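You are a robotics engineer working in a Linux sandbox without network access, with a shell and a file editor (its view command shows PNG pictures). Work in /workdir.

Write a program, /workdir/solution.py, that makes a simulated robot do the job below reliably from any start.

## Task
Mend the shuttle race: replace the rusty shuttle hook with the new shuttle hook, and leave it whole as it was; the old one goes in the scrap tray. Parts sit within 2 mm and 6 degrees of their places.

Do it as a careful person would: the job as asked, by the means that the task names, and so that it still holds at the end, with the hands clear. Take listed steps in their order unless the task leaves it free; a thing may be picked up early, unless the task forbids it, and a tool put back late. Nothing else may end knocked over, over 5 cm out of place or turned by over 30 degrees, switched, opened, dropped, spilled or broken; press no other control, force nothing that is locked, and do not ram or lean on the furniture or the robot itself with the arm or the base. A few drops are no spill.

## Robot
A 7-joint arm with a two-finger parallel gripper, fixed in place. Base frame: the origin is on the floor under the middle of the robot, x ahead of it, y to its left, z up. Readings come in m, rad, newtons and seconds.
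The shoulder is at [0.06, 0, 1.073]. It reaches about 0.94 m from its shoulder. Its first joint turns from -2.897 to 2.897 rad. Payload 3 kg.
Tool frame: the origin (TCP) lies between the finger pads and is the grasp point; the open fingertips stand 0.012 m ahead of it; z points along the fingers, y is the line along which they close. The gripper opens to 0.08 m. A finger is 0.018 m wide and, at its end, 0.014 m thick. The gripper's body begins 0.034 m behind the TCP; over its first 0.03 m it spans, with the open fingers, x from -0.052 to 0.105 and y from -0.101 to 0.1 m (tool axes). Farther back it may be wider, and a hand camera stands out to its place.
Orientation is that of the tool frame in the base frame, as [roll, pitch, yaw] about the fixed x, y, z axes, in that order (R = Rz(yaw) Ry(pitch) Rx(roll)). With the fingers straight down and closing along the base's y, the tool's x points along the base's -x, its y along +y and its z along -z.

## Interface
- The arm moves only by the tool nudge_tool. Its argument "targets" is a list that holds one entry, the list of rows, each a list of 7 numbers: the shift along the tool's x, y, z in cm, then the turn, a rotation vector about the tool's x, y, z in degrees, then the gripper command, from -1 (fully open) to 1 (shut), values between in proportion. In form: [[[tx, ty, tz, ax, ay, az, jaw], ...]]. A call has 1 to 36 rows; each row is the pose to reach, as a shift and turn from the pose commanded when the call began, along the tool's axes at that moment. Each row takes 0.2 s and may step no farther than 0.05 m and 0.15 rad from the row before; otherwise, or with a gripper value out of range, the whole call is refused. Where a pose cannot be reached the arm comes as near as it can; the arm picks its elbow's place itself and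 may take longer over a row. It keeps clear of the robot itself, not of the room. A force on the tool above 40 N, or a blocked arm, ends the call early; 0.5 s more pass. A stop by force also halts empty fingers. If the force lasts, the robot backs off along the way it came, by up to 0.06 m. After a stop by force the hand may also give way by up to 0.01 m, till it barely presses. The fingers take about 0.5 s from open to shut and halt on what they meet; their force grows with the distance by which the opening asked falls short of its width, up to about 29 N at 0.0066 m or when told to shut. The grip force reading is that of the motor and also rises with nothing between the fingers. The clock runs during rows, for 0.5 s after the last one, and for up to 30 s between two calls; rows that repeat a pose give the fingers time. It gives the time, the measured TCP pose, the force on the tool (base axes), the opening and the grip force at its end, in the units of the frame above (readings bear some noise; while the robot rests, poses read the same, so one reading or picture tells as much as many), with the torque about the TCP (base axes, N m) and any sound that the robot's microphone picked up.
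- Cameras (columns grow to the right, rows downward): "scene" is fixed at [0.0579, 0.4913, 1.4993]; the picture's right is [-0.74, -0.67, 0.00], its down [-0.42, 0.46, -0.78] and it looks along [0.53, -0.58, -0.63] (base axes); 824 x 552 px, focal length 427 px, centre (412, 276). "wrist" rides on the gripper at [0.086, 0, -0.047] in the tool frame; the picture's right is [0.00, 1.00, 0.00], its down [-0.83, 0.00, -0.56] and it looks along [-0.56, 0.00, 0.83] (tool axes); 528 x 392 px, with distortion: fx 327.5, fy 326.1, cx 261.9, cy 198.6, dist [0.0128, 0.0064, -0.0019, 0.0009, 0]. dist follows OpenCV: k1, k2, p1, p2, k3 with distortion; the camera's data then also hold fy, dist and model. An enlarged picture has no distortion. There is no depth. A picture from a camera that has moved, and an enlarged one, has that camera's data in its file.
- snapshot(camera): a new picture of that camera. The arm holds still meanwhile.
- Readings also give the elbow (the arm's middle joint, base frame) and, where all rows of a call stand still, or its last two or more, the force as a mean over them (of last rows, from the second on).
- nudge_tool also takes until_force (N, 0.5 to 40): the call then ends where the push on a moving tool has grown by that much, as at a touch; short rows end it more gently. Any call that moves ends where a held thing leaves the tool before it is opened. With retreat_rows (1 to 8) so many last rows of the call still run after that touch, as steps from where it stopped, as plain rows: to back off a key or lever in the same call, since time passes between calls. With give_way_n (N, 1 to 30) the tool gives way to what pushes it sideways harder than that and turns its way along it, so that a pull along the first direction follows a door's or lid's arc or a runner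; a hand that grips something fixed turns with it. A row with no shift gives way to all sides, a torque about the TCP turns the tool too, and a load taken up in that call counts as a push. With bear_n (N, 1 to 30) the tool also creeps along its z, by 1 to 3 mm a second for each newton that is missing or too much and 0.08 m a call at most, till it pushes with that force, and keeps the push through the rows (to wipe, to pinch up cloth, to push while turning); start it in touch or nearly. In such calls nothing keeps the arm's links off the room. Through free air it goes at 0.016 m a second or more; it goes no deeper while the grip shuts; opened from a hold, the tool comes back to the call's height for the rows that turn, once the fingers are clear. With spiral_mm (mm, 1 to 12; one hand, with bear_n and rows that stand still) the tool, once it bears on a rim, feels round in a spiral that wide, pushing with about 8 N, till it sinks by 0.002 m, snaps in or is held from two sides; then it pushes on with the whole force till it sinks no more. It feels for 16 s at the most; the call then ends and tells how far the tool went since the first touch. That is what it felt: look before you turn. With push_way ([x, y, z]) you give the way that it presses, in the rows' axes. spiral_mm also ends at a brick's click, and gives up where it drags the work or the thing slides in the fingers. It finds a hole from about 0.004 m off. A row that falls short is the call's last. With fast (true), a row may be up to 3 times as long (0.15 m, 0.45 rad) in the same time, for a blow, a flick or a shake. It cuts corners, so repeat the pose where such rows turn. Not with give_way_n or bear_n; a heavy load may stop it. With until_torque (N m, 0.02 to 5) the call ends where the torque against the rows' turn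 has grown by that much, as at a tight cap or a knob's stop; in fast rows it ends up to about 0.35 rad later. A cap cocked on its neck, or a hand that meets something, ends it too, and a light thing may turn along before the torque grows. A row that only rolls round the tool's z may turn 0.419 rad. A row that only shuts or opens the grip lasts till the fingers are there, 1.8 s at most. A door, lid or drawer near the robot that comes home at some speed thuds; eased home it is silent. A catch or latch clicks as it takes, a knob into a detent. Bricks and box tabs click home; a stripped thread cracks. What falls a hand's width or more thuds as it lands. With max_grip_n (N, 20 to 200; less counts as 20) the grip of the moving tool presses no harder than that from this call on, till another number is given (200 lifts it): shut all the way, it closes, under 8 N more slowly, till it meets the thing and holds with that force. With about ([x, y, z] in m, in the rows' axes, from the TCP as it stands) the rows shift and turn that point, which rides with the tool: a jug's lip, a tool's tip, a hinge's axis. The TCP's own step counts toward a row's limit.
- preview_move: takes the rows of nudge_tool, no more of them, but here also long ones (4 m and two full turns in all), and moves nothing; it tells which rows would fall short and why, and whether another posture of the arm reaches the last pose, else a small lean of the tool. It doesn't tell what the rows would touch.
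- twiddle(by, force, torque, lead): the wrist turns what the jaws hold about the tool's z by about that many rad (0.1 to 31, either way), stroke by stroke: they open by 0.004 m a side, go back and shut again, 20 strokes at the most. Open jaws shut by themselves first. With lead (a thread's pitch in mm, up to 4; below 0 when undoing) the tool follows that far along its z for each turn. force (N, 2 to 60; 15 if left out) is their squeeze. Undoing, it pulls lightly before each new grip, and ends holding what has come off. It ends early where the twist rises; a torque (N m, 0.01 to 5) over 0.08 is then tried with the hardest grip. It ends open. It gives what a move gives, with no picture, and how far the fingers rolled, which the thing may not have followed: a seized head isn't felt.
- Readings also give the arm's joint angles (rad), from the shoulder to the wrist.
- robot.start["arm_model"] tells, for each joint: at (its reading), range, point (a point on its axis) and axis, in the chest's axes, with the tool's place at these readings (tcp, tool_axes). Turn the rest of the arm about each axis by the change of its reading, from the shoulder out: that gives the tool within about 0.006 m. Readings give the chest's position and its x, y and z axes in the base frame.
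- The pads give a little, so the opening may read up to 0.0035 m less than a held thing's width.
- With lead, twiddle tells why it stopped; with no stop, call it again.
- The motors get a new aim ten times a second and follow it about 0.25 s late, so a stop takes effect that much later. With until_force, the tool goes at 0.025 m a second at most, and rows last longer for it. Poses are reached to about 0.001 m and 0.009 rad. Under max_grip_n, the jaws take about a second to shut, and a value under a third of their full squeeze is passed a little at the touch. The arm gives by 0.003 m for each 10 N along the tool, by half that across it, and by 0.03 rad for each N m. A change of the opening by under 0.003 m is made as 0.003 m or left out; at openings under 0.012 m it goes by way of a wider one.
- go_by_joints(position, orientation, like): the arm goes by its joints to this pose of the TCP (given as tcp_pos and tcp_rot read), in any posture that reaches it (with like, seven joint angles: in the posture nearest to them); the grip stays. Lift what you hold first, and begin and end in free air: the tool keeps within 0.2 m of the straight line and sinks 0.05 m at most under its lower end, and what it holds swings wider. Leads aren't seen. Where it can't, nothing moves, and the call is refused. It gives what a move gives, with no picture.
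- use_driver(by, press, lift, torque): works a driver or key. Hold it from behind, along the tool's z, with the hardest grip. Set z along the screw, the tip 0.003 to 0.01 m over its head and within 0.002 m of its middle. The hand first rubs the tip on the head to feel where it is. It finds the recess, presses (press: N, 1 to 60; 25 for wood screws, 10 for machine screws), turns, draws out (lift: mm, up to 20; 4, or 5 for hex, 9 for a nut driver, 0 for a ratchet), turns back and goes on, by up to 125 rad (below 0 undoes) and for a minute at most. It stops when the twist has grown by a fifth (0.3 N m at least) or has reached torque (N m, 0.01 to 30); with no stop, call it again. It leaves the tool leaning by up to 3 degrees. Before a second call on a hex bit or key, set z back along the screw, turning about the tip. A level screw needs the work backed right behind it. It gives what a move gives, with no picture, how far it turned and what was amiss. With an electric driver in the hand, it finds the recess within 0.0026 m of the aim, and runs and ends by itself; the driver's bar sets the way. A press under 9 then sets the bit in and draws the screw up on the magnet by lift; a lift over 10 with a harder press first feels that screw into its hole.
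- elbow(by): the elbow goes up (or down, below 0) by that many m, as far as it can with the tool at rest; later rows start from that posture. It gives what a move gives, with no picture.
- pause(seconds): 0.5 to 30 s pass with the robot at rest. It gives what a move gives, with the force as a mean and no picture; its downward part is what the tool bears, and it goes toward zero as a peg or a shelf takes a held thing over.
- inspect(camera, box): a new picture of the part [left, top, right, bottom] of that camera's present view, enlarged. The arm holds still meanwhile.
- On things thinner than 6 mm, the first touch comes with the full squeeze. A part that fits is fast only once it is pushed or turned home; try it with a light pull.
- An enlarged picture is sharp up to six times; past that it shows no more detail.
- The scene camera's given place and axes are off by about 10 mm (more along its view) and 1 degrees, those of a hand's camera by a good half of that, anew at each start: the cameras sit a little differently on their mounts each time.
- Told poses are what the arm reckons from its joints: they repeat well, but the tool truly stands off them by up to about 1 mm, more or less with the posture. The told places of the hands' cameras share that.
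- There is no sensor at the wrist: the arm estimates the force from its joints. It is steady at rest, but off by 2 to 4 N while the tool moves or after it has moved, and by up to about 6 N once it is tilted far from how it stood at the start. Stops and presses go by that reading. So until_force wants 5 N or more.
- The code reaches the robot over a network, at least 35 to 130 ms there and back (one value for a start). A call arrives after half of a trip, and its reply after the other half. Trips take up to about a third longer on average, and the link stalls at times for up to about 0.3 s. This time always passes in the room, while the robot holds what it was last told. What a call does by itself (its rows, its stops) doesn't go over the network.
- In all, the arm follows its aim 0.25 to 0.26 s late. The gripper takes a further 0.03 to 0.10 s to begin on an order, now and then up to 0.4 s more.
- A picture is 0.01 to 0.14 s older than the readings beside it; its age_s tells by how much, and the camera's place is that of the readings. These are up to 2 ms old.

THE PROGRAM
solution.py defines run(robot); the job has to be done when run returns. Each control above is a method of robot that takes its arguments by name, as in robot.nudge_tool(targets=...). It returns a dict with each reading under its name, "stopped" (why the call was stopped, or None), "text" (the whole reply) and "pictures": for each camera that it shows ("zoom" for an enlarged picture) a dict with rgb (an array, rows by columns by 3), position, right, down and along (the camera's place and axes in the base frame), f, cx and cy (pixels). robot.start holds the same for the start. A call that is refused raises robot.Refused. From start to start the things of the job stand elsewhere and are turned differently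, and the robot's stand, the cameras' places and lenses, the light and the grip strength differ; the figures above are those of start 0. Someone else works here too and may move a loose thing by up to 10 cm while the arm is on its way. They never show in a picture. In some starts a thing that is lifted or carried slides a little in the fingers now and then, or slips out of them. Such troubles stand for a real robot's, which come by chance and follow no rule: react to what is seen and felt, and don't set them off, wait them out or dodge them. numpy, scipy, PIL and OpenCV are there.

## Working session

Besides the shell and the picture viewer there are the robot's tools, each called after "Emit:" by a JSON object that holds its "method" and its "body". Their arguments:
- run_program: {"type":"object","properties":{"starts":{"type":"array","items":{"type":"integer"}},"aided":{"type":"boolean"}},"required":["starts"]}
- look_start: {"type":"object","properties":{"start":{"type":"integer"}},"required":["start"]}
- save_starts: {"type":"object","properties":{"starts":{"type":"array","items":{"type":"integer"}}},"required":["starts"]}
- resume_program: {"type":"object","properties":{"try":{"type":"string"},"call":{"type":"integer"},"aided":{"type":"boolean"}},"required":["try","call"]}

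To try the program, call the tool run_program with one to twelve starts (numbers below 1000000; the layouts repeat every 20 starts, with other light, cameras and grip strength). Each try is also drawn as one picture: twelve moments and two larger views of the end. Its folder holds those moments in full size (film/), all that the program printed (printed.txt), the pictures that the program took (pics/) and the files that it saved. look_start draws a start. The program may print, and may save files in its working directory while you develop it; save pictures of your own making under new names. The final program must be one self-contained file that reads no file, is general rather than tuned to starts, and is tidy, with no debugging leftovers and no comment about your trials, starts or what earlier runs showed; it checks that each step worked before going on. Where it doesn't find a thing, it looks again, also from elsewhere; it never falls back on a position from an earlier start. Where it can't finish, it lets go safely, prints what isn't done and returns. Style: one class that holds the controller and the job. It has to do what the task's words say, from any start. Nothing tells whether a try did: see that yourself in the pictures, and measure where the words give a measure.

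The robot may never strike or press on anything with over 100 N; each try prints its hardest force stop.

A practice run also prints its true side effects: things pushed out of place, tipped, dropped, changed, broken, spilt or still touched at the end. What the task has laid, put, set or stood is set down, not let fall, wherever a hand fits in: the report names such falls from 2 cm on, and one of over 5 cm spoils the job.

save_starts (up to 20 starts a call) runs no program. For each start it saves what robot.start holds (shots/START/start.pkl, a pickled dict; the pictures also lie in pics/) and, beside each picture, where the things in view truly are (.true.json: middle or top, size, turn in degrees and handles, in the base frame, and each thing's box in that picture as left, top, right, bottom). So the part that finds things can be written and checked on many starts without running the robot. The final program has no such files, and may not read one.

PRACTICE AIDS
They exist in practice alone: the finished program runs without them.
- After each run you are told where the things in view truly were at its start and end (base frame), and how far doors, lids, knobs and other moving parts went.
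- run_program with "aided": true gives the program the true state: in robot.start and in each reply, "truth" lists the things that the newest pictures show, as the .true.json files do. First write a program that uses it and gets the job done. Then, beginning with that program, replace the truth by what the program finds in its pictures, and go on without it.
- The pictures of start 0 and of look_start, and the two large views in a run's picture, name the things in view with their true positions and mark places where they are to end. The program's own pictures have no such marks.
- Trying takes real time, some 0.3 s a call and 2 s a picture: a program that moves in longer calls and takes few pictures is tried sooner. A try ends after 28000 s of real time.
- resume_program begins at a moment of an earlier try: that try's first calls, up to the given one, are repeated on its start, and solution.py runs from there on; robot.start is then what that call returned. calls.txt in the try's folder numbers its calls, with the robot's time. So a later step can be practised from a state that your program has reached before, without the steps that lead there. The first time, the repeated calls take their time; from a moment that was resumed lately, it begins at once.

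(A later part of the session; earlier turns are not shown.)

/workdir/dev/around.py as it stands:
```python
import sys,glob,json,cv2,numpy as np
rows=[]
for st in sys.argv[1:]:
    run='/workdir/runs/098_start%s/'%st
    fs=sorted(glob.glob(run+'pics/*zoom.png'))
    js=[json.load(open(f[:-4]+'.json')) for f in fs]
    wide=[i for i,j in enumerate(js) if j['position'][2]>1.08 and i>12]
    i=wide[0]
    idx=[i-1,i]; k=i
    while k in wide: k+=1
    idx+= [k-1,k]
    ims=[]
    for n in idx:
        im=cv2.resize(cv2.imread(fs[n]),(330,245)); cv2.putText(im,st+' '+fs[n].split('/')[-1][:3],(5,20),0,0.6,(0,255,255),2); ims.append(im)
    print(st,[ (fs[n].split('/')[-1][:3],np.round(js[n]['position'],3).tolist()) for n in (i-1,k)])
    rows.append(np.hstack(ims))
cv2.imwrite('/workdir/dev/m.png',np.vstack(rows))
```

View /workdir/dev/m.png

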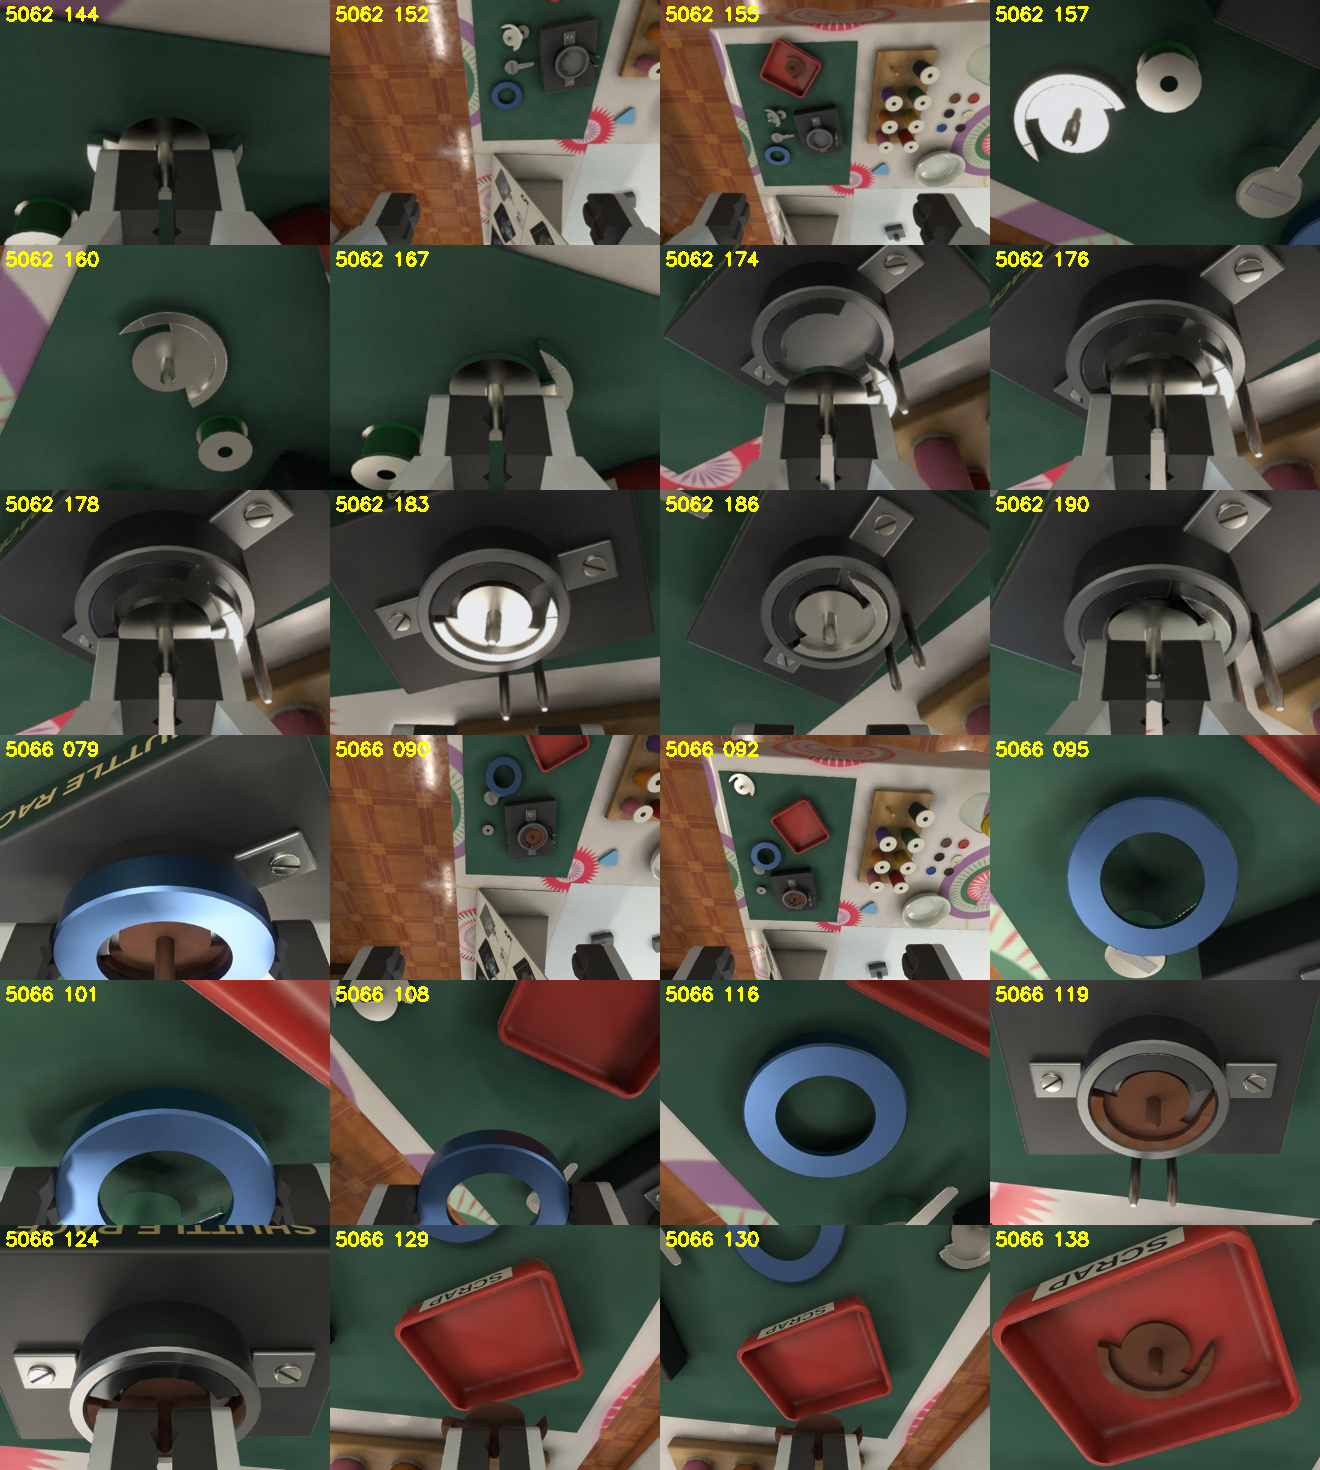

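Emit:
{"method": "run_program", "body": {"starts": [5072,5073,5074,5075,5076,5077,5078,5079], "aided": false}}

```text
start 5072: the program ran to its end; ended at 277 s after 222 calls; force stops 0; side effects: none; picture: runs/099_start5072/film.png
truly, at the start (base frame, m): race block middle [0.199, 0.78, 0.804], turned 82.0 degrees; new shuttle hook middle [0.212, 0.616, 0.784], turned 93.0 degrees; race ring middle [0.199, 0.78, 0.816], turned 82.0 degrees; bobbin case middle [0.187, 0.782, 0.823], turned 82.0 degrees; rusty shuttle hook middle [0.195, 0.78, 0.82], turned 82.0 degrees; race scrap top [0.09, 0.653, 0.781], turned -80.0 degrees; lid middle [-0.17, 0.565, 0.844], turned -90.0 degrees; small jar middle [-0.17, 0.565, 0.811], turned -90.0 degrees; thread spool middle [-0.054, 0.568, 0.809], turned -9.0 degrees; thread spool middle [-0.054, 0.616, 0.809], turned -171.0 degrees; thread spool middle [-0.006, 0.616, 0.809], turned -88.0 degrees; button middle [-0.18, 0.638, 0.777], turned -40.0 degrees; button middle [-0.144, 0.637, 0.777], turned -87.0 degrees; thread spool middle [-0.054, 0.664, 0.809], turned -127.0 degrees
truly, at the end (base frame, m): race block middle [0.199, 0.78, 0.804], turned 82.0 degrees; new shuttle hook middle [0.195, 0.78, 0.82], turned 82.0 degrees; race ring middle [0.199, 0.78, 0.816], turned 81.0 degrees; bobbin case middle [0.187, 0.782, 0.823], turned 82.0 degrees; rusty shuttle hook middle [0.084, 0.652, 0.788], turned 92.0 degrees; race scrap top [0.09, 0.653, 0.781], turned -80.0 degrees; thread spool middle [-0.006, 0.616, 0.809], turned -88.0 degrees; scrap tray middle [0.09, 0.653, 0.787], turned -80.0 degrees; thread spool middle [-0.006, 0.664, 0.809], turned -136.0 degrees; thread spool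 middle [-0.054, 0.568, 0.809], turned -9.0 degrees; thread spool middle [-0.054, 0.616, 0.809], turned -171.0 degrees; thread spool middle [-0.006, 0.712, 0.809], turned 18.0 degrees; thread spool middle [-0.054, 0.664, 0.809], turned -127.0 degrees; spool rack middle [-0.03, 0.64, 0.798], turned -90.0 degrees; thread spool middle [-0.054, 0.712, 0.809], turned 135.0 degrees; lid middle [-0.17, 0.565, 0.844], turned -90.0 degrees
The new hook is in, the race is whole again and the rusty hook lies in the scrap tray.

start 5073: the program ran to its end; ended at 260 s after 200 calls; force stops 0; side effects: none; picture: runs/099_start5073/film.png
truly, at the start (base frame, m): race block middle [0.16, 0.791, 0.804], turned 117.0 degrees; new shuttle hook middle [0.214, 0.6, 0.784], turned 69.0 degrees; race ring middle [0.16, 0.791, 0.816], turned 117.0 degrees; bobbin case middle [0.149, 0.785, 0.823], turned 117.0 degrees; race scrap top [0.121, 0.613, 0.781], turned 75.0 degrees; lid middle [-0.17, 0.565, 0.844], turned -90.0 degrees; small jar middle [-0.17, 0.565, 0.811], turned -90.0 degrees; thread spool middle [-0.054, 0.568, 0.809], turned -9.0 degrees; thread spool middle [-0.054, 0.616, 0.809], turned -171.0 degrees; thread spool middle [-0.006, 0.616, 0.809], turned -88.0 degrees; button middle [-0.18, 0.638, 0.777], turned -40.0 degrees; button middle [-0.144, 0.637, 0.777], turned -87.0 degrees; thread spool middle [-0.054, 0.664, 0.809], turned -127.0 degrees; button middle [-0.142, 0.671, 0.777], turned -76.0 degrees; spool rack middle [-0.03, 0.64, 0.798], turned -90.0 degrees; button middle [-0.182, 0.675, 0.777], turned -67.0 degrees
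truly, at the end (base frame, m): race block middle [0.16, 0.791, 0.804], turned 117.0 degrees; new shuttle hook middle [0.156, 0.788, 0.82], turned 118.0 degrees; race ring middle [0.16, 0.791, 0.816], turned 117.0 degrees; bobbin case middle [0.149, 0.785, 0.823], turned 118.0 degrees; rusty shuttle hook middle [0.116, 0.61, 0.788], turned 118.0 degrees; race scrap top [0.121, 0.613, 0.781], turned 75.0 degrees; scrap tray middle [0.121, 0.613, 0.787], turned 75.0 degrees; thread spool middle [-0.006, 0.616, 0.809], turned -88.0 degrees; thread spool middle [-0.006, 0.664, 0.809], turned -136.0 degrees; thread spool middle [-0.054, 0.568, 0.809], turned -9.0 degrees; thread spool middle [-0.054, 0.616, 0.809], turned -171.0 degrees; thread spool middle [-0.006, 0.712, 0.809], turned 18.0 degrees; thread spool middle [-0.054, 0.664, 0.809], turned -127.0 degrees; spool rack middle [-0.03, 0.64, 0.798], turned -90.0 degrees; thread spool middle [-0.054, 0.712, 0.809], turned 135.0 degrees; lid middle [-0.17, 0.565, 0.844], turned -90.0 degrees
The new hook is in, the race is whole again and the rusty hook lies in the scrap tray.

start 5074: the program ran to its end; ended at 271 s after 212 calls; force stops 0; side effects: none; picture: runs/099_start5074/film.png
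truly, at the start (base frame, m): race block middle [0.132, 0.75, 0.804], turned 76.0 degrees; new shuttle hook middle [0.176, 0.637, 0.784], turned 123.0 degrees; race ring middle [0.132, 0.75, 0.816], turned 76.0 degrees; bobbin case middle [0.12, 0.753, 0.823], turned 76.0 degrees; race scrap top [0.044, 0.604, 0.781], turned -4.0 degrees; thread spool middle [-0.104, 0.518, 0.809], turned -9.0 degrees; lid middle [-0.22, 0.515, 0.844], turned -90.0 degrees; thread spool middle [-0.056, 0.566, 0.809], turned -88.0 degrees; thread spool middle [-0.104, 0.566, 0.809], turned -171.0 degrees; small jar middle [-0.22, 0.515, 0.811], turned -90.0 degrees; thread spool middle [-0.056, 0.614, 0.809], turned -136.0 degrees; thread spool middle [-0.104, 0.614, 0.809], turned -127.0 degrees; spool rack middle [-0.08, 0.59, 0.798], turned -90.0 degrees; scrap tray middle [0.044, 0.604, 0.787], turned -4.0 degrees; thread spool middle [-0.056, 0.662, 0.809], turned 18.0 degrees; button middle [-0.194, 0.587, 0.777], turned -87.0 degrees
truly, at the end (base frame, m): race block middle [0.132, 0.75, 0.804], turned 76.0 degrees; new shuttle hook middle [0.127, 0.75, 0.82], turned 76.0 degrees; race ring middle [0.132, 0.75, 0.816], turned 75.0 degrees; bobbin case middle [0.12, 0.753, 0.823], turned 76.0 degrees; rusty shuttle hook middle [0.037, 0.605, 0.788], turned 76.0 degrees; race scrap top [0.044, 0.604, 0.781], turned -4.0 degrees; scrap tray middle [0.044, 0.604, 0.787], turned -4.0 degrees; thread spool middle [-0.056, 0.566, 0.809], turned -88.0 degrees; thread spool middle [-0.056, 0.614, 0.809], turned -136.0 degrees; thread spool middle [-0.056, 0.662, 0.809], turned 18.0 degrees; thread spool middle [-0.104, 0.518, 0.809], turned -9.0 degrees; thread spool middle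 [-0.104, 0.566, 0.809], turned -171.0 degrees; thread spool middle [-0.104, 0.614, 0.809], turned -127.0 degrees; spool rack middle [-0.08, 0.59, 0.798], turned -90.0 degrees; thread spool middle [-0.104, 0.662, 0.809], turned 135.0 degrees; tailor's chalk middle [-0.069, 0.78, 0.778], turned -70.0 degrees
The new hook is in, the race is whole again and the rusty hook lies in the scrap tray.

start 5075: the program ran to its end; ended at 266 s after 204 calls; force stops 0; side effects: none; picture: runs/099_start5075/film.png
truly, at the start (base frame, m): race block middle [0.843, -0.1, 0.804], turned -2.0 degrees; new shuttle hook middle [0.718, -0.108, 0.784], turned -41.0 degrees; race ring middle [0.843, -0.1, 0.816], turned -2.0 degrees; bobbin case middle [0.843, -0.087, 0.823], turned -2.0 degrees; race scrap top [0.683, -0.01, 0.781], turned 0.0 degrees
truly, at the end (base frame, m): race block middle [0.843, -0.1, 0.804], turned -2.0 degrees; new shuttle hook middle [0.842, -0.095, 0.82], turned -1.0 degrees; race ring middle [0.843, -0.1, 0.816], turned 1.0 degrees; bobbin case middle [0.843, -0.087, 0.823], turned -1.0 degrees; rusty shuttle hook middle [0.683, -0.003, 0.788], turned -1.0 degrees; race scrap top [0.683, -0.01, 0.781], turned 0.0 degrees; scrap tray middle [0.683, -0.01, 0.787], turned 0.0 degrees; thread spool middle [0.716, 0.106, 0.809], turned -178.0 degrees; thread spool middle [0.764, 0.106, 0.809], turned 134.0 degrees; thread spool middle [0.668, 0.154, 0.809], turned -99.0 degrees; thread spool middle [0.716, 0.154, 0.809], turned 99.0 degrees; thread spool middle [0.812, 0.106, 0.809], turned -72.0 degrees; thread spool middle [0.764, 0.154, 0.809], turned 143.0 degrees; spool rack middle [0.74, 0.13, 0.798], turned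 180.0 degrees; thread spool middle [0.812, 0.154, 0.809], turned 45.0 degrees; lid middle [0.665, 0.27, 0.844], turned -180.0 degrees
The new hook is in, the race is whole again and the rusty hook lies in the scrap tray.

start 5076: the program ran to its end; ended at 328 s after 239 calls; force stops 0; side effects: none; picture: runs/099_start5076/film.png
truly, at the start (base frame, m): race block middle [0.165, 0.777, 0.804], turned 83.0 degrees; new shuttle hook middle [0.07, 0.716, 0.784], turned 24.0 degrees; race ring middle [0.165, 0.777, 0.816], turned 83.0 degrees; bobbin case middle [0.153, 0.778, 0.823], turned 83.0 degrees; rusty shuttle hook middle [0.161, 0.777, 0.82], turned 83.0 degrees; race scrap top [0.115, 0.612, 0.781], turned -166.0 degrees
truly, at the end (base frame, m): race block middle [0.165, 0.777, 0.804], turned 83.0 degrees; new shuttle hook middle [0.16, 0.777, 0.82], turned 85.0 degrees; race ring middle [0.165, 0.777, 0.816], turned 83.0 degrees; bobbin case middle [0.153, 0.778, 0.823], turned 83.0 degrees; rusty shuttle hook middle [0.109, 0.613, 0.788], turned 84.0 degrees; race scrap top [0.115, 0.612, 0.781], turned -166.0 degrees; scrap tray middle [0.115, 0.612, 0.787], turned -166.0 degrees; thread spool middle [-0.006, 0.666, 0.809], turned -88.0 degrees; thread spool middle [-0.006, 0.714, 0.809], turned -136.0 degrees; thread spool middle [-0.006, 0.762, 0.809], turned 18.0 degrees; thread spool middle [-0.054, 0.666, 0.809], turned -171.0 degrees; thread spool middle [-0.054, 0.618, 0.809], turned -9.0 degrees; thread spool middle [-0.054, 0.714, 0.809], turned -127.0 degrees; spool rack middle [-0.03, 0.69, 0.798], turned -90.0 degrees; thread spool middle [-0.054, 0.762, 0.809], turned 135.0 degrees; lid middle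 [-0.17, 0.615, 0.844], turned -90.0 degrees
Setback: the fingers missed the bobbin case.
The new hook is in, the race is whole again and the rusty hook lies in the scrap tray.

start 5077: the program ran to its end; ended at 247 s after 195 calls; force stops 0; side effects: none; picture: runs/099_start5077/film.png
truly, at the start (base frame, m): race block middle [0.082, 0.78, 0.804], turned 43.0 degrees; new shuttle hook middle [0.112, 0.657, 0.784], turned -113.0 degrees; race ring middle [0.082, 0.78, 0.816], turned 43.0 degrees; bobbin case middle [0.073, 0.789, 0.823], turned 43.0 degrees; rusty shuttle hook middle [0.079, 0.783, 0.82], turned 43.0 degrees; race scrap top [0.01, 0.583, 0.781], turned 90.0 degrees; scrap tray middle [0.01, 0.583, 0.787], turned 90.0 degrees; thread spool middle [-0.106, 0.616, 0.809], turned -88.0 degrees; thread spool middle [-0.154, 0.568, 0.809], turned -9.0 degrees; thread spool middle [-0.154, 0.616, 0.809], turned -171.0 degrees; thread spool middle [-0.106, 0.664, 0.809], turned -136.0 degrees
truly, at the end (base frame, m): race block middle [0.082, 0.78, 0.804], turned 43.0 degrees; new shuttle hook middle [0.079, 0.783, 0.82], turned 44.0 degrees; race ring middle [0.082, 0.78, 0.816], turned 43.0 degrees; bobbin case middle [0.073, 0.789, 0.823], turned 44.0 degrees; rusty shuttle hook middle [0.006, 0.588, 0.788], turned 43.0 degrees; race scrap top [0.01, 0.583, 0.781], turned 90.0 degrees; scrap tray middle [0.01, 0.583, 0.787], turned 90.0 degrees; thread spool middle [-0.106, 0.616, 0.809], turned -88.0 degrees; thread spool middle [-0.106, 0.664, 0.809], turned -136.0 degrees; thread spool middle [-0.106, 0.712, 0.809], turned 18.0 degrees; thread spool middle [-0.154, 0.568, 0.809], turned -9.0 degrees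; thread spool middle [-0.154, 0.616, 0.809], turned -171.0 degrees; thread spool middle [-0.154, 0.664, 0.809], turned -127.0 degrees; spool rack middle [-0.13, 0.64, 0.798], turned -90.0 degrees; thread spool middle [-0.154, 0.712, 0.809], turned 135.0 degrees; tailor's chalk middle [-0.119, 0.83, 0.778], turned -70.0 degrees
The new hook is in, the race is whole again and the rusty hook lies in the scrap tray.

start 5078: the program ran to its end; ended at 262 s after 204 calls; force stops 0; side effects: none; picture: runs/099_start5078/film.png
truly, at the start (base frame, m): race block middle [0.216, 0.69, 0.804], turned 61.0 degrees; new shuttle hook middle [0.276, 0.562, 0.784], turned 93.0 degrees; race ring middle [0.216, 0.69, 0.816], turned 61.0 degrees; bobbin case middle [0.205, 0.696, 0.823], turned 61.0 degrees; rusty shuttle hook middle [0.212, 0.692, 0.82], turned 61.0 degrees; race scrap top [0.16, 0.533, 0.781], turned 90.0 degrees; lid middle [-0.12, 0.515, 0.844], turned -90.0 degrees; small jar middle [-0.12, 0.515, 0.811], turned -90.0 degrees; thread spool middle [-0.004, 0.518, 0.809], turned -9.0 degrees; thread spool middle [-0.004, 0.566, 0.809], turned -171.0 degrees; button middle [-0.13, 0.588, 0.777], turned -40.0 degrees; button middle [-0.094, 0.587, 0.777], turned -87.0 degrees; thread spool middle [-0.004, 0.614, 0.809], turned -127.0 degrees; button middle [-0.132, 0.625, 0.777], turned -67.0 degrees; thread spool middle [0.044, 0.566, 0.809], turned -88.0 degrees; button middle [-0.092, 0.621, 0.777], turned -76.0 degrees
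truly, at the end (base frame, m): race block middle [0.216, 0.69, 0.804], turned 61.0 degrees; new shuttle hook middle [0.212, 0.691, 0.82], turned 62.0 degrees; race ring middle [0.216, 0.69, 0.816], turned 61.0 degrees; bobbin case middle [0.205, 0.695, 0.823], turned 62.0 degrees; rusty shuttle hook middle [0.155, 0.535, 0.788], turned 62.0 degrees; race scrap top [0.16, 0.533, 0.781], turned 90.0 degrees; scrap tray middle [0.16, 0.533, 0.787], turned 90.0 degrees; thread spool middle [0.044, 0.566, 0.809], turned -88.0 degrees; thread spool middle [0.044, 0.614, 0.809], turned -136.0 degrees; thread spool middle [-0.004, 0.518, 0.809], turned -9.0 degrees; thread spool middle [-0.004, 0.566, 0.809], turned -171.0 degrees; thread spool middle [0.044, 0.662, 0.809], turned 18.0 degrees; thread spool middle [-0.004, 0.614, 0.809], turned -127.0 degrees; spool rack middle [0.02, 0.59, 0.798], turned -90.0 degrees; thread spool middle [-0.004, 0.662, 0.809], turned 135.0 degrees; lid middle [-0.12, 0.515, 0.844], turned -90.0 degrees
Setback: the fingers missed the new hook.
The new hook is in, the race is whole again and the rusty hook lies in the scrap tray.

start 5079: the program ran to its end; ended at 241 s after 194 calls; force stops 0; side effects: none; picture: runs/099_start5079/film.png
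truly, at the start (base frame, m): race block middle [0.55, 0.579, 0.804], turned 40.0 degrees; new shuttle hook middle [0.58, 0.423, 0.784], turned 126.0 degrees; race ring middle [0.55, 0.579, 0.816], turned 40.0 degrees; bobbin case middle [0.543, 0.589, 0.823], turned 40.0 degrees; race scrap top [0.449, 0.484, 0.781], turned 112.0 degrees
truly, at the end (base frame, m): race block middle [0.55, 0.579, 0.804], turned 40.0 degrees; new shuttle hook middle [0.548, 0.583, 0.82], turned 40.0 degrees; race ring middle [0.55, 0.579, 0.816], turned 39.0 degrees; bobbin case middle [0.542, 0.589, 0.823], turned 40.0 degrees; rusty shuttle hook middle [0.446, 0.489, 0.788], turned 41.0 degrees; race scrap top [0.449, 0.484, 0.781], turned 112.0 degrees; scrap tray middle [0.449, 0.484, 0.787], turned 112.0 degrees; thread spool middle [0.361, 0.581, 0.809], turned -133.0 degrees; thread spool middle [0.395, 0.615, 0.809], turned 179.0 degrees; thread spool middle [0.293, 0.581, 0.809], turned -54.0 degrees; thread spool middle [0.429, 0.649, 0.809], turned -27.0 degrees; thread spool middle [0.327, 0.615, 0.809], turned 144.0 degrees; thread spool middle [0.361, 0.649, 0.809], turned -172.0 degrees; spool rack middle [0.361, 0.615, 0.798], turned -135.0 degrees; thread spool middle [0.395, 0.683, 0.809], turned 90.0 degrees
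The new hook is in, the race is whole again and the rusty hook lies in the scrap tray.
```

```bash
cd /workdir; sed -i 's/098_start/099_start/' dev/around.py; python3 dev/around.py 5076 5078; cmp solution.py runs/099_start5079/solution.py && cmp solution.py runs/098_start5060/solution.py && echo "final file = tested file"; grep -c "^class " solution.py; grep -n "print(" solution.py
```

```text
5076 [('234', [0.298, 0.665, 0.91]), ('248', [0.294, 0.674, 0.909])]
5078 [('121', [0.366, 0.566, 0.91]), ('135', [0.327, 0.484, 0.91])]
final file = tested file
1
1406:                print(f'Setback: {setback}.')
1428:                print(f'Setback: {setback}.')
1439:            print('The new hook is in, the race is whole again and the rusty hook lies in the scrap tray.')
1441:            print(f'Stopped: {trouble}. Not done:', ', '.join(f'{name} to the {place}' for name, place in left))
1445:            print(f'The hand could not withdraw: {trouble}.')
```

View /workdir/dev/m.png

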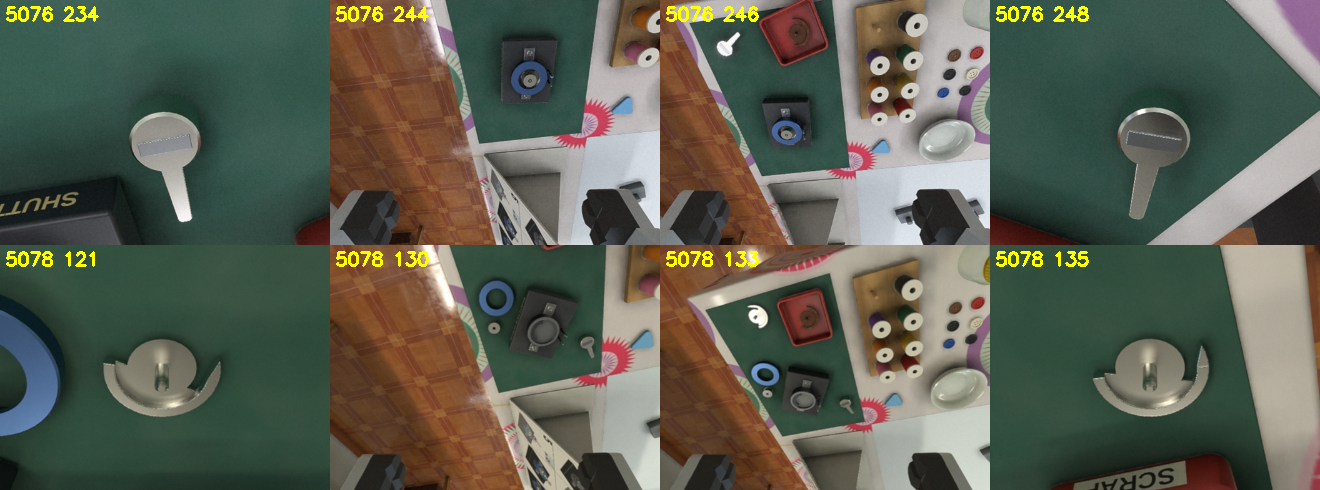

